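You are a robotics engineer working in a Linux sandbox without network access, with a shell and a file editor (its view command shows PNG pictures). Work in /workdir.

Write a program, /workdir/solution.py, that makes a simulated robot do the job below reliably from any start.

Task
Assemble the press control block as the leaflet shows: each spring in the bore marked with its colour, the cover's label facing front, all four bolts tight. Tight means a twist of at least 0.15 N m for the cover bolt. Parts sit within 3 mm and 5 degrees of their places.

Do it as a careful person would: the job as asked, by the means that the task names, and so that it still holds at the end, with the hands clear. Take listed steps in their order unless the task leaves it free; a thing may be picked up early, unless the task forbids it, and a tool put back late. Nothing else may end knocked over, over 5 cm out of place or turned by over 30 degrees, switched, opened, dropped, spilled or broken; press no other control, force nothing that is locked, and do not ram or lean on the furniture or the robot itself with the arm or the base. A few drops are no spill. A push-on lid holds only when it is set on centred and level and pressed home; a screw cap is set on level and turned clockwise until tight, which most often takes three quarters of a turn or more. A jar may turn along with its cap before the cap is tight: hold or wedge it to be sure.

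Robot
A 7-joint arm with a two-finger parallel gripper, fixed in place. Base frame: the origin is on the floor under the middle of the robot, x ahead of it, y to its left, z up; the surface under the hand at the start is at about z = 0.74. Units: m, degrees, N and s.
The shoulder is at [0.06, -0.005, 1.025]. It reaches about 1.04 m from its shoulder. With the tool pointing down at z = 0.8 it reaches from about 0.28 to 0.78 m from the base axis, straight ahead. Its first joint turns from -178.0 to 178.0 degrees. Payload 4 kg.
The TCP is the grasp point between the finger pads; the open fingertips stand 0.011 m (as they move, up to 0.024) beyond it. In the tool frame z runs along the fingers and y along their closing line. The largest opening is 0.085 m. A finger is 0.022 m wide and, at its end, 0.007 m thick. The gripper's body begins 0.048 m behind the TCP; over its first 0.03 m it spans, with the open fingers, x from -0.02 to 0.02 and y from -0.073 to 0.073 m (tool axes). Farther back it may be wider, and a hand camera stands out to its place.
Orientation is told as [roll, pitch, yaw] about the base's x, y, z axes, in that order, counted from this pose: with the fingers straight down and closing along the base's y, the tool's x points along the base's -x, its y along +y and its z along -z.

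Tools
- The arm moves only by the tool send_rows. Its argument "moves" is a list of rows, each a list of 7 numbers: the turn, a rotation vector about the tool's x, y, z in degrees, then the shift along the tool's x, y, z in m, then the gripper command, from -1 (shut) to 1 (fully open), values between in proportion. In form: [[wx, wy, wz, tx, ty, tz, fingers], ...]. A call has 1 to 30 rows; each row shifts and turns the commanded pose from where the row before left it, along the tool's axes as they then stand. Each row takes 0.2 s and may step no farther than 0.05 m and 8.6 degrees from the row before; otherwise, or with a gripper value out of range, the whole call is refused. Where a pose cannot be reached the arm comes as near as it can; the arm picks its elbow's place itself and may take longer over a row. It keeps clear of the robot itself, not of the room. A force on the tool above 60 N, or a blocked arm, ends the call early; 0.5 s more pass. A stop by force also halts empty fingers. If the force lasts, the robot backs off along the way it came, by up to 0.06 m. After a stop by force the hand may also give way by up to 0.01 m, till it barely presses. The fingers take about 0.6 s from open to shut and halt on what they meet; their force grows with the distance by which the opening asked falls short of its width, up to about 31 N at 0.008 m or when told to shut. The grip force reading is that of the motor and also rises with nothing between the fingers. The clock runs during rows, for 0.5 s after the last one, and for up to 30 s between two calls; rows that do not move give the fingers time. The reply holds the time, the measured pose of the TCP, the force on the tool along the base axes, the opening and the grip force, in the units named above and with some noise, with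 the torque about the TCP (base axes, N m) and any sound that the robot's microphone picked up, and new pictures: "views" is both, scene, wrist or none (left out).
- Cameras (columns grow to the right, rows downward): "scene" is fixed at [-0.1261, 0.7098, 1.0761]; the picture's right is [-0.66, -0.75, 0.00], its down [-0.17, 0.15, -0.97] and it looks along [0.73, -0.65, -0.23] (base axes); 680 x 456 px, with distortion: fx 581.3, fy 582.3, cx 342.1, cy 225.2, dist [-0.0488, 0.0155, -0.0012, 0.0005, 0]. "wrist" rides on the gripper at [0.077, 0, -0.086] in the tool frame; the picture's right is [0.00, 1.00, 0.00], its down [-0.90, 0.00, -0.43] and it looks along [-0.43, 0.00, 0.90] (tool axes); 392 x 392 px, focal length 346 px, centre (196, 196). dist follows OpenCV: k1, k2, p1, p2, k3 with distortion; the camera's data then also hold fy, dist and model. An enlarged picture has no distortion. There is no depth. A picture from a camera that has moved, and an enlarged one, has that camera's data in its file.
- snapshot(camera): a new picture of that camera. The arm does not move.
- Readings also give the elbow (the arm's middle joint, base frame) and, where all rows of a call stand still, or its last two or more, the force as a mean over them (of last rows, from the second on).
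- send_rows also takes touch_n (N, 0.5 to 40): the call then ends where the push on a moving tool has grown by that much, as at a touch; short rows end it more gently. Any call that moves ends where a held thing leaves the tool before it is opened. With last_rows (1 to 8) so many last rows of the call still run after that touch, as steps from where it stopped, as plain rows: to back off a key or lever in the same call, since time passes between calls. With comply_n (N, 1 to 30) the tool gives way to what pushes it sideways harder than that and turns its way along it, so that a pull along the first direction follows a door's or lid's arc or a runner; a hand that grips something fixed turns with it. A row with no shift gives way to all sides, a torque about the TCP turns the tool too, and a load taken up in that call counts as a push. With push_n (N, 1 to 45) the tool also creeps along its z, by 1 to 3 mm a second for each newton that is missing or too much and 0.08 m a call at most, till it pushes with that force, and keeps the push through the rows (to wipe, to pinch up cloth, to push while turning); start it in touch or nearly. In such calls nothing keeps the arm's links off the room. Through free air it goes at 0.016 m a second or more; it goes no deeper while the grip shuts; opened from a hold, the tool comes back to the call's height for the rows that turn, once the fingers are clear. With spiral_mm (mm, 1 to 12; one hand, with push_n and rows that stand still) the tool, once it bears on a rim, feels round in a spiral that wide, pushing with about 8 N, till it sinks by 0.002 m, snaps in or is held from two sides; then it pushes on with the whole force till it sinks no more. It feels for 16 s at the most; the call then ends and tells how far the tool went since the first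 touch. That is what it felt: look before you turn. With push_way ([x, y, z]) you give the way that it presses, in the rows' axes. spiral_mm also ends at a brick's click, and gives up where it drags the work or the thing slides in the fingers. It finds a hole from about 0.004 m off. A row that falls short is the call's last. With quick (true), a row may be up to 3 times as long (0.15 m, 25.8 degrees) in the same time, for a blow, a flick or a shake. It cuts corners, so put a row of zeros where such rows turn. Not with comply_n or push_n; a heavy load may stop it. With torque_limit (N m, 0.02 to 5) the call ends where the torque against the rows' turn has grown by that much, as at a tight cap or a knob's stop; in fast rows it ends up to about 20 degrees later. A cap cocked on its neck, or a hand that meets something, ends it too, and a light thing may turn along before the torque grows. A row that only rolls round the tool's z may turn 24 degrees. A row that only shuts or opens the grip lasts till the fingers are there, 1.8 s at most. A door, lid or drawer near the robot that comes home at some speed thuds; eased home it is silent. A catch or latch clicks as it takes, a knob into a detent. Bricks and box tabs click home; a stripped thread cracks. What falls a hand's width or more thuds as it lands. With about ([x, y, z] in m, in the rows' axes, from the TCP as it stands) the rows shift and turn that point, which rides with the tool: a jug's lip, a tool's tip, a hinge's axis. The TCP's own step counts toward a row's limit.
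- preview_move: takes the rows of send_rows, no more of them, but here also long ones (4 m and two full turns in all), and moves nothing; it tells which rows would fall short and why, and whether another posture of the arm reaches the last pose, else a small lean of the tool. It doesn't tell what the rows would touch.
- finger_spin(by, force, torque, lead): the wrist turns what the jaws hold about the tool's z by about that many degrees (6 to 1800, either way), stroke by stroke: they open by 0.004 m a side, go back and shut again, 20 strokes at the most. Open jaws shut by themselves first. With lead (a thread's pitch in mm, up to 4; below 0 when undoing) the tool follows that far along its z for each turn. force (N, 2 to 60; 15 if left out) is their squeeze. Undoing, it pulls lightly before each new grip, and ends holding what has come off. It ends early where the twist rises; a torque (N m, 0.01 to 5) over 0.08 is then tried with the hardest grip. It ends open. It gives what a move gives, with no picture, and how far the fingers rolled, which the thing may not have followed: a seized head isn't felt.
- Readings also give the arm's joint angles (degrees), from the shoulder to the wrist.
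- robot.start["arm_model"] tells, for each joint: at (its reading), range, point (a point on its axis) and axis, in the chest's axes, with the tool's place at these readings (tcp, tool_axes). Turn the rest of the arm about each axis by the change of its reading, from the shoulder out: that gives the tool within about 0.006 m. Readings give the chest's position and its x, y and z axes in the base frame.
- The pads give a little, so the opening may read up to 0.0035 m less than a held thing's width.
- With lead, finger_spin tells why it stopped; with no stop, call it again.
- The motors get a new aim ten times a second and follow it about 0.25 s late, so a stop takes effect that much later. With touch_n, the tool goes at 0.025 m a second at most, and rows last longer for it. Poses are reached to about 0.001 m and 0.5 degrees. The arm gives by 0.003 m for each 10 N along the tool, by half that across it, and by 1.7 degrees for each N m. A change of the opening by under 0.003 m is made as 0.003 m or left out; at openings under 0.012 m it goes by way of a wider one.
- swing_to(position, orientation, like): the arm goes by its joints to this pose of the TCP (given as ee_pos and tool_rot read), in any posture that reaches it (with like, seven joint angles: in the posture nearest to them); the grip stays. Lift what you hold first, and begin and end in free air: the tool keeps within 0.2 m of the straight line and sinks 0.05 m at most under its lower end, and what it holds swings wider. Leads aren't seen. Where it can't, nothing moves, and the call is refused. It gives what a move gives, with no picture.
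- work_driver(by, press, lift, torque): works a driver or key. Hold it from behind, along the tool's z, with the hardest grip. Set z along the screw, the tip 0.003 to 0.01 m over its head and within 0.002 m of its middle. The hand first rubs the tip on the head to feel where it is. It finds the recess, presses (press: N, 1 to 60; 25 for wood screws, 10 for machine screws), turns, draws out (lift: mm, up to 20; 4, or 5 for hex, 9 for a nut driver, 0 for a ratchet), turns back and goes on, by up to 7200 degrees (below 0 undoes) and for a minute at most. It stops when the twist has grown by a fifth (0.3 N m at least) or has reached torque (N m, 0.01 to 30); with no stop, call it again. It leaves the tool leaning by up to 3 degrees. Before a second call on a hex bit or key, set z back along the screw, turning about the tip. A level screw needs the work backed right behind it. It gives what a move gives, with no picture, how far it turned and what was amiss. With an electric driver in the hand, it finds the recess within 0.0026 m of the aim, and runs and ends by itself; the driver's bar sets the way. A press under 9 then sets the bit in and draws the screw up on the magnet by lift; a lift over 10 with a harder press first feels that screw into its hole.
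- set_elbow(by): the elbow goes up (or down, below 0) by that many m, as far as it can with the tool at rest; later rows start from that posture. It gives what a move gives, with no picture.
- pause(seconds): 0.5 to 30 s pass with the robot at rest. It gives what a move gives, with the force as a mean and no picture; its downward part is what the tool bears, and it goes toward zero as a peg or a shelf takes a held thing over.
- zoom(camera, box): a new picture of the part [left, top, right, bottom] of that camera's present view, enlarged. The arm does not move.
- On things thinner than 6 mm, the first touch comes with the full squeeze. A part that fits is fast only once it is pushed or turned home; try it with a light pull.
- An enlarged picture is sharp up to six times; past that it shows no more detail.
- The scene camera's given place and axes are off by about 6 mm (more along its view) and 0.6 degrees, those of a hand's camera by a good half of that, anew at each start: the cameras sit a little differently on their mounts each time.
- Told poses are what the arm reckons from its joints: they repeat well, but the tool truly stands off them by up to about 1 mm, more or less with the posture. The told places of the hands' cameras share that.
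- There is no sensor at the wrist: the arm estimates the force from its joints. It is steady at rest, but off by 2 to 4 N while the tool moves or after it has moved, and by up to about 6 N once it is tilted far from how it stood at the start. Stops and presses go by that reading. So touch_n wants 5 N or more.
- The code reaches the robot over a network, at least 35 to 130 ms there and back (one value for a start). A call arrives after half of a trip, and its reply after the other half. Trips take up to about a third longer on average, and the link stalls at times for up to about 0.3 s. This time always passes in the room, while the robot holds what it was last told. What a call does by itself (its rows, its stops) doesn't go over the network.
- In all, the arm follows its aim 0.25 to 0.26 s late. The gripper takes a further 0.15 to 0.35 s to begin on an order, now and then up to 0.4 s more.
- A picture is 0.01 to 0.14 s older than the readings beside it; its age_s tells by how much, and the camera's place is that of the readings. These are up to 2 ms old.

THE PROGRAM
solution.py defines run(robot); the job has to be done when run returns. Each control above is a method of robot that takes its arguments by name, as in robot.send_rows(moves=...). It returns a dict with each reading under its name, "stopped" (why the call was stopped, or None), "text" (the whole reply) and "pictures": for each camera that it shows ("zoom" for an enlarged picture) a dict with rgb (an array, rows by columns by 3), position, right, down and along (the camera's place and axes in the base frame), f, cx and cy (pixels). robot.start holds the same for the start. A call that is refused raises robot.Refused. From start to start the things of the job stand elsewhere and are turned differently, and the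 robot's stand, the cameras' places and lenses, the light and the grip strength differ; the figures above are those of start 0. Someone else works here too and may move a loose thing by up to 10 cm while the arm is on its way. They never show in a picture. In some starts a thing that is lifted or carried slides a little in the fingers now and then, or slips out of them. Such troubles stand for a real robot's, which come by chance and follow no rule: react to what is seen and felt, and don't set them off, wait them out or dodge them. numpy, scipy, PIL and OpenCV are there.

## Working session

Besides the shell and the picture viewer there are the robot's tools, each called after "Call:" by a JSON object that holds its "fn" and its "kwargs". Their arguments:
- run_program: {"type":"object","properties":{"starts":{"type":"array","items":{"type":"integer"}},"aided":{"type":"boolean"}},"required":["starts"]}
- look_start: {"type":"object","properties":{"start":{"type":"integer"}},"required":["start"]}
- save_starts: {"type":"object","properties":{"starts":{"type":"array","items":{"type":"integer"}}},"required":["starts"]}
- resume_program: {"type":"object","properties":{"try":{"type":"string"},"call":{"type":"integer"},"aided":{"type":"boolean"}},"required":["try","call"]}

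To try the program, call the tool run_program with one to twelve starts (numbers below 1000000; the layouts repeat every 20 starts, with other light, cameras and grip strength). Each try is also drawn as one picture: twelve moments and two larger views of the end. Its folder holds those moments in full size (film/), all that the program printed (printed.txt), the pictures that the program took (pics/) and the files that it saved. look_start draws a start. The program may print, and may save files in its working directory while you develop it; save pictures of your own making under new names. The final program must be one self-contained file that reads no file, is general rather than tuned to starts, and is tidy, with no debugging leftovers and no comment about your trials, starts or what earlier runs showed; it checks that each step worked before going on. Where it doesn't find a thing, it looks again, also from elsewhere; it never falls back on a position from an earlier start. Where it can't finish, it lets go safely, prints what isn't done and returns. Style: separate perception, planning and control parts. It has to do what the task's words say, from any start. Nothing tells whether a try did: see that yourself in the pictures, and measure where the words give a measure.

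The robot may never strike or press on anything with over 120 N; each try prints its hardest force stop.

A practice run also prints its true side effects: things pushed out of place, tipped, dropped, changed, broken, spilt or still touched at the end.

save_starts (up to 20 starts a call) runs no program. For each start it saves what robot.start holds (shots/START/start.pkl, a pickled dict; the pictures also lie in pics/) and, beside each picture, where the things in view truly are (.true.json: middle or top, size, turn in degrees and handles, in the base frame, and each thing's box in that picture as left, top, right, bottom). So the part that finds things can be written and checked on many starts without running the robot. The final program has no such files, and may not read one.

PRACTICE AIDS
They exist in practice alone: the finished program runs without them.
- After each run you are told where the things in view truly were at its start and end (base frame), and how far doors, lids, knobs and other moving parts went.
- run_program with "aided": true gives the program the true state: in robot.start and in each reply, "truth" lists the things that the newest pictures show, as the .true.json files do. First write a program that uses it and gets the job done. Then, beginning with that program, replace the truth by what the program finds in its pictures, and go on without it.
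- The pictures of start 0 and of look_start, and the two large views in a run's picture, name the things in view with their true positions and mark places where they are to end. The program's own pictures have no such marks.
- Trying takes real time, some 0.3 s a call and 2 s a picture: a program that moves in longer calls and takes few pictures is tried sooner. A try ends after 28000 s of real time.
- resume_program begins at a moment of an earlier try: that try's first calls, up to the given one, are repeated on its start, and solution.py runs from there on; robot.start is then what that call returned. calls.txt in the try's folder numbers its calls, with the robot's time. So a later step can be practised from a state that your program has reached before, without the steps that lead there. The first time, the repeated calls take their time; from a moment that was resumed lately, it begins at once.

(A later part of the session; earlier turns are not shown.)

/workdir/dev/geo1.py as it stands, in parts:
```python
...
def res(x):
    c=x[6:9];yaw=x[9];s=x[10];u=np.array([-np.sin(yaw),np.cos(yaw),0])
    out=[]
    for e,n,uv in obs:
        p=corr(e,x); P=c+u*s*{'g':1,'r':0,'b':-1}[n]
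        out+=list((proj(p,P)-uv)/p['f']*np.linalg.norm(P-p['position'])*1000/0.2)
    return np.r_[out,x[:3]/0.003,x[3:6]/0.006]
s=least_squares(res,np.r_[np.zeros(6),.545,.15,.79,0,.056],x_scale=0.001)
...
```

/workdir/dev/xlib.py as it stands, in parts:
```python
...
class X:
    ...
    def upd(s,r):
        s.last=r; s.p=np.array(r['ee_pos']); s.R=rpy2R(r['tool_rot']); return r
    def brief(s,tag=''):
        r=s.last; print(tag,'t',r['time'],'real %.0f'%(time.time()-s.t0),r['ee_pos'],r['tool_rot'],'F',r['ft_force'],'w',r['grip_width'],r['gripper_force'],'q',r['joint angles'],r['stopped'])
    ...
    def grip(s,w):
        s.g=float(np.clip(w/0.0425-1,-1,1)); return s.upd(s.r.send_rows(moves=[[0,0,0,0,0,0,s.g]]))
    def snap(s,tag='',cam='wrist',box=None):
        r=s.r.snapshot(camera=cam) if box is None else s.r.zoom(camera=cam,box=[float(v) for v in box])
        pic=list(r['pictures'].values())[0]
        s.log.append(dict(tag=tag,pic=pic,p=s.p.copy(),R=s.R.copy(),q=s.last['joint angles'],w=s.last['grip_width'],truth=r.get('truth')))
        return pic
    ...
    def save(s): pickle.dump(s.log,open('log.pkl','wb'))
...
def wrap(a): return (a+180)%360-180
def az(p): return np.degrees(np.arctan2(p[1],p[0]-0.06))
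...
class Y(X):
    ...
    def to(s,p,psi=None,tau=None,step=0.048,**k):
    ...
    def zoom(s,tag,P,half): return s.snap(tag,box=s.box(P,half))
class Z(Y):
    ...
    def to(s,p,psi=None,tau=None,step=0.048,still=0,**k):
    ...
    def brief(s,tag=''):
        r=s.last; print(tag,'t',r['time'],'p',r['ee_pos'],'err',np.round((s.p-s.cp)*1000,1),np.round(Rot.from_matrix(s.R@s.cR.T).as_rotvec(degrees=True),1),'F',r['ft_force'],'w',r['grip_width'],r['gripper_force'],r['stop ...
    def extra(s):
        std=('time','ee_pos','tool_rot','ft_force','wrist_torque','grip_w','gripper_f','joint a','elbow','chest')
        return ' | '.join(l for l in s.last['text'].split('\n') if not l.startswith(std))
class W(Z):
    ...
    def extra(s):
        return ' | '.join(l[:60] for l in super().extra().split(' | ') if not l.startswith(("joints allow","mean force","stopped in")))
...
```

View /workdir/dev/t.png

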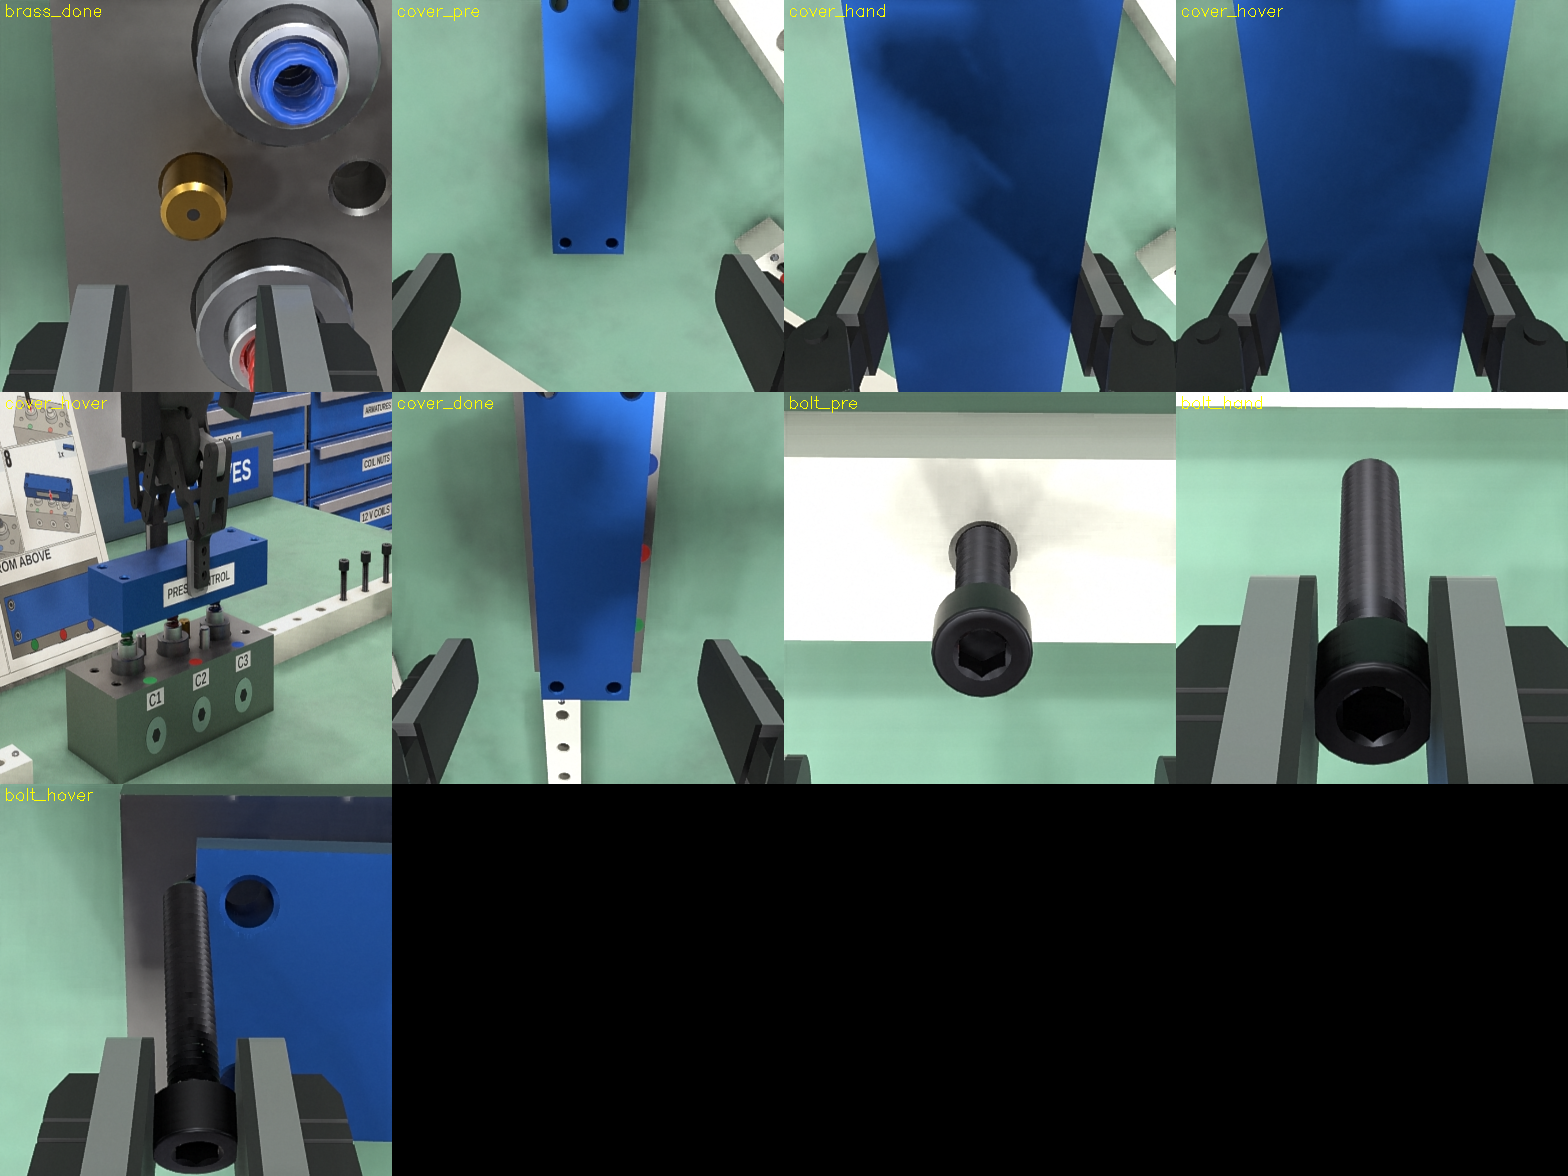

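```bash
cd /workdir
cat >> dev/xlib.py <<'E'
def sync(x):
    x.cp,x.cR=x.p.copy(),x.R.copy(); r=x.last['tool_rot']; rel=wrap(r[2]-az(x.p)-180); q7=x.last['joint angles'][6]
    if abs(rel-q7)>180: rel+=360*np.sign(q7)
    x.psi=az(x.p)+180+rel; x.tau=r[1]
E
cat dev/xlib.py > solution.py; cat >> solution.py <<'E'
def run(robot):
    x=W(robot); x.g=0.
    def st(tag):
        x.snap(box=[100,130,300,330]); b=[t for t in x.log[-1]['truth'] if 'bolt' in t['name'] and t['centre'][1]>0][0]
        print(tag,'t',x.last['time'],x.last['tool_rot'],'tz',x.last['wrist_torque'][2],'w',x.last['grip_width'],x.p,'bolt',b['yaw'],b['centre'][2],x.extra()[:200])
    K=np.array([.535,-.26,.824])
    x.to(x.cp+[0,0,.07]); x.to(K+[0,0,.10],90,0); x.to(K+[0,0,.04],still=2); x.zoom('pre',K,.05); x.to(K,touch_n=8); x.grip(0); x.brief('shut')
    L=x.p[2]-.746
    x.to(K+[0,0,.12]); x.zoom('hand',x.p-[0,0,.04],.05)
    H=np.array([.598,.232,.836+L+.005])
    x.to([.598,.232,.94],180); x.to(H,still=2); x.brief('hover'); x.zoom('hover',[.598,.232,.84],.04)
    for t in (0.2,0.3,0.45,0.6,0.9,1.3):
        x.upd(robot.work_driver(by=200,press=10,lift=5,torque=t)); sync(x); st(t)
        x.to(x.cp+[0,0,.008]); x.to(H,180,0,still=2)
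    x.save()
E
```

```text
(no output)
```

Call:
{"fn": "resume_program", "kwargs": {"try": "011_start0", "call": 239, "aided": true}}

```text
start 0: the program ran to its end; ended at 652 s after 35 calls; force stops 0; side effects: none; picture: runs/015_start0/film.png
truly, at the start (base frame, m): valve cage middle [0.666, 0.271, 0.767], turned -66.0 degrees; hollow poppet middle [0.434, 0.325, 0.767], turned -10.0 degrees; green poppet spring middle [0.605, 0.335, 0.766], turned -90.0 degrees; valve cage middle [0.682, 0.334, 0.767], turned 115.0 degrees; hollow poppet middle [0.68, 0.412, 0.767], turned -100.0 degrees; red poppet spring middle [0.605, 0.427, 0.766], turned -90.0 degrees; valve cage middle [0.359, 0.377, 0.767], turned 57.0 degrees; hollow poppet middle [0.453, 0.199, 0.767], turned -92.0 degrees; blue poppet spring middle [0.605, 0.381, 0.766], turned -90.0 degrees; dowel pin middle [0.717, 0.024, 0.755], turned -172.0 degrees; dowel pin middle [0.711, -0.098, 0.755], turned -154.0 degrees; brass orifice middle [0.513, 0.109, 0.752], turned 154.0 degrees; blue control cover middle [0.492, -0.079, 0.756], turned 47.0 degrees; cover bolt middle [0.625, -0.16, 0.771], turned -90.0 degrees; cover bolt middle [0.625, -0.202, 0.771], turned -90.0 degrees; cover bolt middle [0.625, -0.244, 0.771], turned -90.0 degrees
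truly, at the end (base frame, m): blue control cover middle [0.548, 0.159, 0.812], turned -115.0 degrees; cover bolt middle [0.6, 0.225, 0.809], turned -39.0 degrees; cover bolt middle [0.625, -0.202, 0.771], turned -90.0 degrees; cover bolt middle [0.625, -0.244, 0.771], turned -90.0 degrees; cover bolt middle [0.625, -0.286, 0.771], turned -90.0 degrees; steel press block middle [0.549, 0.158, 0.768], turned -115.0 degrees; red hex key middle [0.438, 0.391, 0.746], turned -1.0 degrees; press control leaflet middle [0.862, 0.281, 0.873], turned -89.0 degrees
shut t 463.0 p [0.5338, -0.2598, 0.8234] err [-1.2  0.2 -0.6] [ 0.2 -0.   0. ] F [-0.5, 2.5, -0.5] w 0.0156 30.5  
hover t 468.5 p [0.5977, 0.2322, 0.9194] err [-0.3  0.2  1. ] [-0.1 -0.1 -0.3] F [-0.4, 1.6, 0.5] w 0.0156 30.8  
0.2 t 531.3 [1.0, -0.7, -6.4] tz -0.1 w 0.0156 [0.5975 0.2333 0.914 ] bolt 78.0 0.809 turned: 0.0 | stopped: the bit has found no recess
0.3 t 600.4 [1.2, -0.7, -27.3] tz -0.03 w 0.0156 [0.5985 0.2314 0.9082] bolt 71.0 0.809 turned: 0.0 | stopped: the bit has found no recess
SHORT t 601.2 p [0.5982, 0.2316, 0.9087] err [-0.3  0.2 -7.5] [-0.1 -0.3  0.1] F [3.5, 1.2, -14.5] w 0.0156 30.4  
SHORT t 606.2 p [0.5999, 0.2262, 0.9158] err [ 1.9 -5.8 -2.6] [-0.5  0.5  2.1] F [2.8, -4.9, -19.5] w 0.0387 30.4  
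0.45 t 617.3 [1.3, -0.2, -168.1] tz 0.99 w 0.0312 [0.6016 0.2271 0.9166] bolt -37.0 0.809 turned: 0.0 | stopped: the twist has grown
SHORT t 618.1 p [0.6012, 0.2266, 0.9167] err [-0.4 -0.5 -7.9] [-0.5  0.2 -0.6] F [0.5, 0.4, -17.1] w 0.0312 30.2  
SHORT t 619.5 p [0.6019, 0.228, 0.9176] err [ 3.9 -4.  -0.8] [-0.1 -0.5  1.2] F [5.7, -7.4, -19.1] w 0.0387 30.9  
0.6 t 630.5 [1.1, -0.5, -173.8] tz 1.05 w 0.0345 [0.6041 0.2289 0.9175] bolt -39.0 0.809 turned: 0.0 | stopped: the twist has grown
SHORT t 631.3 p [0.6037, 0.2284, 0.9175] err [-0.4 -0.5 -8. ] [-0.3  0.1 -0.2] F [-0.2, 0.8, -17.2] w 0.0345 30.5  
SHORT t 632.5 p [0.6023, 0.2289, 0.918] err [ 4.3 -3.1 -0.4] [ 0.  -0.4  1.8] F [7.8, -2.3, -19.4] w 0.0372 30.1  
0.9 t 643.7 [1.4, -0.3, -175.7] tz 1.2 w 0.0348 [0.6075 0.2318 0.9184] bolt -39.0 0.809 turned: 3.0 | stopped: the driver slides in the grip
SHORT t 644.5 p [0.6066, 0.2312, 0.9187] err [-0.9 -0.6 -7.7] [-0.1  0.4 -0.2] F [1.4, 2.6, -10.7] w 0.0351 30.5  
SHORT t 645.6 p [0.6027, 0.2309, 0.919] err [ 4.7 -1.1  0.6] [ 0.6 -1.   0.2] F [11.6, 3.1, -12.3] w 0.0372 30.7  
1.3 t 649.9 [0.9, -1.2, 178.9] tz -0.07 w 0.0 [0.6117 0.2348 0.9179] bolt -39.0 0.809 heard: thud | stopped: the held thing left the tool; the commanded pose is | turned: 0.0
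```

```bash
cd /workdir
mkdir -p src; cat > src/a_model.py <<'E'
"""Assemble the press control block: cages, poppets, springs, orifice, dowels, cover and bolts.

The file has five sections: the parts' drawings, perception, planning, control and the job.
Lengths are in metres and angles in degrees; positions are in the robot's base frame.
"""
from dataclasses import dataclass, field, replace

import cv2
import numpy as np
from scipy.optimize import least_squares
from scipy.spatial.transform import Rotation

# ======================================================================================
# The parts' drawings
# ======================================================================================

MM = 0.001
UP = np.array([0.0, 0.0, 1.0])
NOMINAL_TABLE = 0.74

# The block's frame lies in the middle of its top: x from its front to its back, y to the left.
BLOCK_SIZE = np.array([84, 200, 56]) * MM
BORE_PITCH = 56 * MM
BORE_RADIUS = 15.7 * MM
MARK_X = -34.5 * MM
MARK_RADIUS = 6.5 * MM
ORIFICE_HOLE = (16 * MM, -28 * MM)
DOWEL_HOLES = ((16 * MM, 28 * MM), (-16 * MM, -28 * MM))
BOLT_HOLES = tuple((x * MM, y * MM) for x, y in ((18, 82), (-18, -82), (-18, 82), (18, -82)))
COLOURS = ("green", "red", "blue")

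# The cover's frame is laid like the block's, so its label faces along -x.
COVER_SIZE = np.array([56, 184, 32]) * MM


def unit(v):
    return v / np.linalg.norm(v, axis=-1, keepdims=True)


def wrap(angle):
    return (angle + 180.0) % 360.0 - 180.0


def turn_z(angle):
    c, s = np.cos(np.radians(angle)), np.sin(np.radians(angle))
    return np.array([[c, -s, 0.0], [s, c, 0.0], [0.0, 0.0, 1.0]])


def turn_y(angle):
    c, s = np.cos(np.radians(angle)), np.sin(np.radians(angle))
    return np.array([[c, 0.0, s], [0.0, 1.0, 0.0], [-s, 0.0, c]])


def bearing(v):
    return float(np.degrees(np.arctan2(v[1], v[0])))


def flat_distance(p, q):
    return float(np.hypot(p[0] - q[0], p[1] - q[1]))


@dataclass
class Frame:
    """A level frame: its origin and its turn about the vertical."""
    origin: np.ndarray
    yaw: float

    def point(self, x, y, z=0.0):
        return self.origin + turn_z(self.yaw) @ (x, y, z)

    def local(self, points):
        return (points - self.origin) @ turn_z(self.yaw)


TOOL_DOWN = np.diag([-1.0, 1.0, -1.0])
CAMERA_PLACE = np.array([0.077, 0.0, -0.086])
CAMERA_ALONG = unit(np.array([-0.43, 0.0, 0.903]))
FULL_OPENING = 0.085


def fingertip(opening):
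    """How far the fingertips stand beyond the TCP."""
    return float(np.interp(opening, [0, 0.02, 0.04, 0.06, 0.085],
                           [0.024, 0.0235, 0.0215, 0.018, 0.011]))


@dataclass
class Pose:
    """A tool pose with a level closing line. A positive lean lifts the camera over the TCP."""
    place: np.ndarray
    heading: float
    lean: float = 0.0

    @property
    def axes(self):
        return turn_z(self.heading) @ turn_y(self.lean) @ TOOL_DOWN

    def moved(self, by):
        return replace(self, place=self.place + by)

    def at_height(self, z):
        return replace(self, place=np.array([self.place[0], self.place[1], z]))

    def toward(self, other, share):
        return Pose(self.place + share * (other.place - self.place),
                    self.heading + share * (other.heading - self.heading),
                    self.lean + share * (other.lean - self.lean))


E
cat > dev/survey_x.py <<'E'
import pickle,sys
sys.path.insert(0,'.')
E
python3 - <<'E'
import json,numpy as np
rows=[]
for s in range(20):
    T=json.load(open(f'/workdir/shots/{s}/pics/000_scene.true.json'))['things']
    red=[t for t in T if 'red pop' in t['name']][0]; yaw=np.radians(red['yaw']+90)
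    R=np.array([[np.cos(yaw),-np.sin(yaw)],[np.sin(yaw),np.cos(yaw)]])
    B=np.array(red['centre'][:2])-R@[.025,.277]
    P=np.array([(np.array(t['centre'][:2])-B)@R for t in T]); r=[np.hypot(t['centre'][0]-.06,t['centre'][1]) for t in T]
    print(s,B.round(3),round(np.degrees(yaw)),P.min(0).round(2),P.max(0).round(2),round(min(r),2),round(max(r),2))
E
```

```text
0 [0.58 0.15] 0 [-0.22 -0.39] [0.14 0.28] 0.44 0.74
1 [0.58 0.05] 0 [-0.18 -0.47] [0.26 0.33] 0.43 0.87
2 [ 0.58 -0.05] 0 [-0.13 -0.39] [0.13 0.52] 0.41 0.77
3 [0.58 0.05] 0 [-0.18 -0.39] [0.21 0.28] 0.38 0.78
4 [0.63 0.1 ] 0 [-0.2  -0.44] [0.18 0.3 ] 0.43 0.84
5 [0.58 0.1 ] 0 [-0.14 -0.48] [0.19 0.5 ] 0.38 0.85
6 [0.58 0.05] 0 [-0.2  -0.39] [0.14 0.47] 0.42 0.79
7 [0.58 0.1 ] 0 [-0.13 -0.39] [0.11 0.28] 0.39 0.68
8 [0.58 0.15] 0 [-0.2  -0.39] [0.16 0.3 ] 0.41 0.82
9 [0.63 0.  ] 0 [-0.24 -0.46] [0.23 0.37] 0.36 0.86
10 [0.58 0.05] 0 [-0.19 -0.39] [0.13 0.49] 0.42 0.74
11 [0.58 0.1 ] 0 [-0.24 -0.39] [0.13 0.45] 0.33 0.81
12 [0.58 0.05] 0 [-0.1 -0.4] [0.16 0.4 ] 0.44 0.82
13 [ 0.58 -0.05] 0 [-0.23 -0.39] [0.11 0.52] 0.35 0.78
14 [0.58 0.15] 0 [-0.18 -0.39] [0.17 0.41] 0.39 0.88
15 [0.58 0.15] 0 [-0.24 -0.52] [0.14 0.34] 0.37 0.78
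16 [0.63 0.15] 0 [-0.18 -0.39] [0.17 0.38] 0.45 0.86
17 [0.58 0.05] 0 [-0.26 -0.39] [0.12 0.48] 0.43 0.78
18 [0.58 0.  ] 0 [-0.19 -0.39] [0.17 0.42] 0.33 0.81
19 [0.445 0.445] 45 [-0.2  -0.42] [0.13 0.33] 0.43 0.8
```

```bash
cd /workdir; cat > src/b_view.py <<'E'
# ======================================================================================
# Perception
# ======================================================================================

class View:
    """A picture of the hand camera, with the error of the camera's mount taken out."""

    def __init__(self, picture, opening, mount):
        self.rgb = picture["rgb"].astype(np.float32)
        self.focal = float(picture["f"])
        self.centre = np.array([picture["cx"], picture["cy"]], float)
        self.opening = opening
        told = np.array([picture["right"], picture["down"], picture["along"]], float).T
        self.told_axes = Rotation.from_matrix(told).as_matrix()
        self.told_place = np.array(picture["position"], float)
        self.tool_axes = self.told_axes @ CAMERA_AXES.T
        self.tool_place = self.told_place - self.tool_axes @ CAMERA_PLACE
        self.set_mount(mount)

    def set_mount(self, mount):
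        self.place = self.told_place + self.told_axes @ mount[:3]
        self.axes = self.told_axes @ Rotation.from_rotvec(mount[3:]).as_matrix()

    def project(self, points):
        seen = (points - self.place) @ self.axes
        return self.centre - 0.5 + self.focal * seen[..., :2] / np.maximum(seen[..., 2:], 1e-3)

    def on_level(self, pixels, z):
        """Where the pixels' rays meet the level plane at height z."""
        slope = (np.asarray(pixels, float) + 0.5 - self.centre) / self.focal
        rays = slope @ self.axes[:, :2].T + self.axes[:, 2]
        return self.place + rays * ((z - self.place[2]) / np.minimum(rays[..., 2:], -1e-3))

    def pixel_size(self, point):
        return float((point - self.place) @ self.axes[:, 2]) / self.focal

    def pick(self, image, pixels):
        """The image's values at the pixels; zero outside of it."""
        flat = pixels.reshape(-1, 2).astype(np.float32)
        count = len(flat)
        grid = np.resize(flat, (count // 1024 + 1, 1024, 2))
        values = cv2.remap(image, grid, None, cv2.INTER_LINEAR, borderValue=0)
        return values.reshape(-1, *image.shape[2:])[:count].reshape(
            *pixels.shape[:-1], *image.shape[2:])

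    def sample(self, image, points):
        return self.pick(image, self.project(points))

    @cached_property
    def clear(self):
        """One where the fingers don't hide the room."""
        mask = np.ones(self.rgb.shape[:2], np.float32)
        for corners in finger_corners(self.opening):
            pixels = self.project(self.tool_place + corners @ self.tool_axes.T)
            cv2.fillConvexPoly(mask, cv2.convexHull(pixels.round().astype(np.int32)), 0)
        return mask

    @cached_property
    def gradients(self):
        smooth = cv2.GaussianBlur(np.sqrt(self.rgb + 8), (0, 0), 1.1)
        return [cv2.Sobel(smooth, cv2.CV_32F, *order, scale=1 / 8) for order in ((1, 0), (0, 1))]

    def edge_strength(self, pixels, normals):
        """How sharply the picture changes across the normals at the pixels."""
        along_x, along_y = (self.pick(image, pixels) for image in self.gradients)
        across = along_x * normals[..., :1] + along_y * normals[..., 1:]
        beside = along_x * normals[..., 1:] - along_y * normals[..., :1]
        return np.maximum(np.linalg.norm(across, axis=-1) - np.linalg.norm(beside, axis=-1), 0)

    @cached_property
    def colours(self):
        """Masks of the paints that occur in the job."""
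        red, green, blue = cv2.split(cv2.GaussianBlur(self.rgb, (0, 0), 0.7) + 6)
        return {"red": (green < 0.5 * red) & (blue < 0.55 * red),
                "green": (red < 0.55 * green) & (blue < 0.8 * green),
                "blue": (red < 0.55 * blue) & (green < 0.75 * blue),
                "brass": (blue < 0.55 * green) & (green > 0.55 * red) & (green < 1.05 * red)}


# ---- Fitting outlines to edges ----

FAINT_EDGE = 0.12


@dataclass
class Outline:
    """Points on a thing's edges and the edges' directions there."""
    points: np.ndarray
    tangents: np.ndarray

    def __add__(self, other):
        return Outline(np.vstack([self.points, other.points]),
                       np.vstack([self.tangents, other.tangents]))

    def placed(self, origin, axes=np.eye(3)):
        return Outline(origin + self.points @ axes.T, self.tangents @ axes.T)

    def only(self, keep):
        return Outline(self.points[keep], self.tangents[keep])

    def seen_in(self, view):
        """The points' pixels and the edges' normals in the picture."""
        pixels = view.project(self.points)
        ahead = unit(view.project(self.points + 0.1 * MM * self.tangents) - pixels + 1e-9)
        return pixels, ahead[:, ::-1] * (1, -1)


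def arc(radius, centre=(0, 0, 0), middle=0.0, span=360.0, count=40):
    """A level arc around the bearing `middle`."""
    count = max(4, round(count * span / 360))
    angles = np.radians(middle + span * ((np.arange(count) + 0.5) / count - 0.5))
    cos, sin, zero = np.cos(angles), np.sin(angles), np.zeros(count)
    return Outline(np.asarray(centre) + radius * np.c_[cos, sin, zero], np.c_[-sin, cos, zero])


def line(start, end, count):
    points = np.linspace(start, end, count + 2)[1:-1]
    return Outline(points, np.tile(unit(np.subtract(end, start)), (count, 1)))


def joined(outlines):
    outlines = list(outlines)
    return sum(outlines[1:], outlines[0])


def edge_score(strength):
    return np.mean(strength / (strength + 2 * FAINT_EDGE), axis=-1)


def best_shift(view, outline, shifts):
    """The one of the shifts that lays the outline best on the picture's edges."""
    _, normals = outline.seen_in(view)
    scores = [edge_score(view.edge_strength(view.project(outline.points + some[:, None]), normals))
              for some in np.array_split(shifts, len(shifts) // 1000 + 1)]
    return shifts[np.argmax(np.concatenate(scores))]


def level_shifts(reach, step):
    ticks = np.arange(-reach, reach + step / 2, step)
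    x, y = np.meshgrid(ticks, ticks)
    return np.c_[x.ravel(), y.ravel(), np.zeros(x.size)][np.hypot(x, y).ravel() <= reach]


def nearest_edges(view, outline, reach):
    """For each point: its pixel, its normal, the way to the nearest edge and that edge's weight."""
    pixels, normals = outline.seen_in(view)
    offsets = np.arange(-reach - 0.5, reach + 0.6, 0.5)
    strength = view.edge_strength(pixels[:, None] + offsets[:, None] * normals[:, None],
                                  normals[:, None])
    before, middle, after = strength[:, :-2], strength[:, 1:-1], strength[:, 2:]
    peaks = np.where((middle >= before) & (middle > after), middle, 0)
    peaks = peaks / (peaks + FAINT_EDGE)
    rows = np.arange(len(pixels))
    best = np.argmax(peaks * np.exp(-0.5 * (offsets[1:-1] / reach) ** 2), axis=1)
    a, b, c = before[rows, best], middle[rows, best], after[rows, best]
    fine = np.clip(0.25 * (a - c) / np.minimum(a - 2 * b + c, -1e-6), -0.25, 0.25)
    return pixels, normals, offsets[1:-1][best] + fine, peaks[rows, best]


def fit_outline(views, outline_of, guess, spread):
    """Adjust the parameters of `outline_of` to the edges in the views.

    `spread` tells how far each parameter may be off. Returns the parameters and the share of
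    the outline that lies on edges.
    """
    guess, spread = np.asarray(guess, float), np.asarray(spread, float)
    values = guess
    for reach in (4.0, 2.5, 1.5):
        found = [nearest_edges(view, outline_of(values), reach) for view in views]

        def misfit(scaled):
            points = outline_of(guess + scaled * spread).points
            gaps = [weight * (np.sum((view.project(points) - pixels) * normals, axis=1) - offset)
                    for view, (pixels, normals, offset, weight) in zip(views, found)]
            return np.concatenate(gaps + [0.5 * scaled])

        fit = least_squares(misfit, (values - guess) / spread, loss="cauchy", f_scale=0.25 * reach)
        values = guess + fit.x * spread
    found = [nearest_edges(view, outline_of(values), 2.5) for view in views]
    share = np.mean([(np.abs(offset) < 1.3) & (weight > 0.5) for _, _, offset, weight in found])
    return values, float(share)


def locate(view, outline, near, reach):
    """Find an outline that lies level within `reach` of `near`: its place and how well it fits."""
    step = max(1.5 * view.pixel_size(near), reach / 45)
    rough = near + best_shift(view, outline.placed(near), level_shifts(reach, step))
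    shift, share = fit_outline([view], lambda xy: outline.placed(rough + (*xy, 0)),
                               (0, 0), (MM, MM))
    return rough + (*shift, 0), share


E
python3 - <<'E'
s=open('/workdir/src/a_model.py').read()
s=s.replace("from dataclasses import dataclass, field, replace\n","from dataclasses import dataclass, field, replace\nfrom functools import cached_property\nfrom itertools import product\n")
s=s.replace("""CAMERA_ALONG = unit(np.array([-0.43, 0.0, 0.903]))
""","""CAMERA_ALONG = unit(np.array([-0.4293, 0.0, 0.9031]))
CAMERA_AXES = np.array([(0, 1, 0), np.cross(CAMERA_ALONG, (0, 1, 0)), CAMERA_ALONG]).T
""")
s=s.replace("""@dataclass
class Pose:""",'''def finger_boxes(opening):
    """Boxes around the finger on the tool's +y side, as their lowest and highest corners."""
    pad, tip = opening / 2, fingertip(opening)
    return [((-0.011, pad, tip - 0.016), (0.011, pad + 0.008, tip)),
            ((-0.011, pad, tip - 0.036), (0.011, pad + 0.015, tip - 0.016)),
            ((-0.018, pad, tip - 0.056), (0.018, pad + 0.028, tip - 0.036))]


def finger_corners(opening, margin=1.5 * MM):
    """The corners of both fingers' boxes in the tool's frame."""
    return [np.array(list(product(*zip(np.subtract(low, margin), np.add(high, margin))))) * side
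            for low, high in finger_boxes(opening) for side in ((1, 1, 1), (1, -1, 1))]


@dataclass
class Pose:''')
open('/workdir/src/a_model.py','w').write(s)
E
cat > dev/build.py <<'E'
import glob,sys
src=''.join(open(f).read() for f in sorted(glob.glob('/workdir/src/*.py')))
open('/workdir/dev/main.py','w').write(src)
for h in sys.argv[1:]: src+='\n\n'+open(f'/workdir/dev/{h}.py').read()
open('/workdir/solution.py','w').write(src)
E
python3 dev/build.py; sed -i 's/^    c=x\[6:9\];yaw=x\[9\];s=x\[10\];/    c=x[6:9];yaw=x[9];s=0.056+1e-4*x[10];/; s/x\[:3\]\/0.003,x\[3:6\]\/0.006\]/x[:3]\/0.003,x[3:6]\/0.006,x[10]*1e3]/; s/^print(np.round(s.x\[:3\]\*1000,2).*/print(repr(s.x))/' dev/geo1.py; python3 dev/geo1.py
cat > dev/rings.py <<'E'
import pickle,sys; sys.path.insert(0,'dev')
from main import *
mount=np.array(eval(sys.argv[1]))
L={e['tag']:e for r in ('006','008','010') for e in pickle.load(open(f'runs/{r}_start0/log.pkl','rb'))}
ims=[]
for tag,top,R in (('cage0_pre',(.359,.377,.794),15.5),('pop_pre',(.68,.412,.794),9),('green_pre',(.605,.335,.785),6),('brass_pre',(.513,.109,.764),6),('dowel1_pre',(.717,.024,.77),5),('bolt_pre',(.625,-.16,.798),6.5)):
    v=View(L[tag]['pic'],L[tag]['w'],mount); top=np.array(top)
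    c,sh=locate(v,arc(R*MM-(0.8*MM if R!=6.5 else 0),count=80),top,.002)
    print(tag,(c-top)*1000,sh)
    ang=np.radians(np.arange(0,360,1.)); rr=np.arange(0,R+2,0.05)
    P=c+rr[:,None,None]*MM*np.stack([np.cos(ang),np.sin(ang),0*ang],-1)
    a=v.sample(v.rgb,P); k=int((R+2-8.5)/.05) if R>7 else 0
    if R>10: k=int(7.5/.05)
    a=np.clip(255*(a/255)**.7,0,255).astype(np.uint8)[k:]; a=cv2.resize(a,(500,int(len(a)*2)))
    for r in range(int(k*.05)+1,int(R+2)): y=int((r/.05-k)*2); cv2.line(a,(0,y),(14,y),(255,255,0)); cv2.line(a,(245,y),(255,y),(255,255,0)); cv2.putText(a,str(r),(16,y+4),0,.4,(255,255,0))
    ims.append(np.pad(a,((0,410-len(a)),(0,4),(0,0))))
cv2.imwrite('dev/t.png',np.vstack([np.hstack(ims[:3]),np.hstack(ims[3:])])[...,::-1])
E
```

```text
33
array([-1.52749063e-04,  9.35159460e-04,  7.95971909e-03, -4.08250691e-03,
       -2.01718353e-04, -5.60600604e-04,  5.45974480e-01,  1.49804325e-01,
        7.95928935e-01, -2.45829609e-03,  4.23449338e-07])
[0.44393163 0.80663126 0.28622134 3.30236874 1.88224291 4.88533491
 0.10071026 0.35835713 0.2907894  4.97681924 0.99999997]
```

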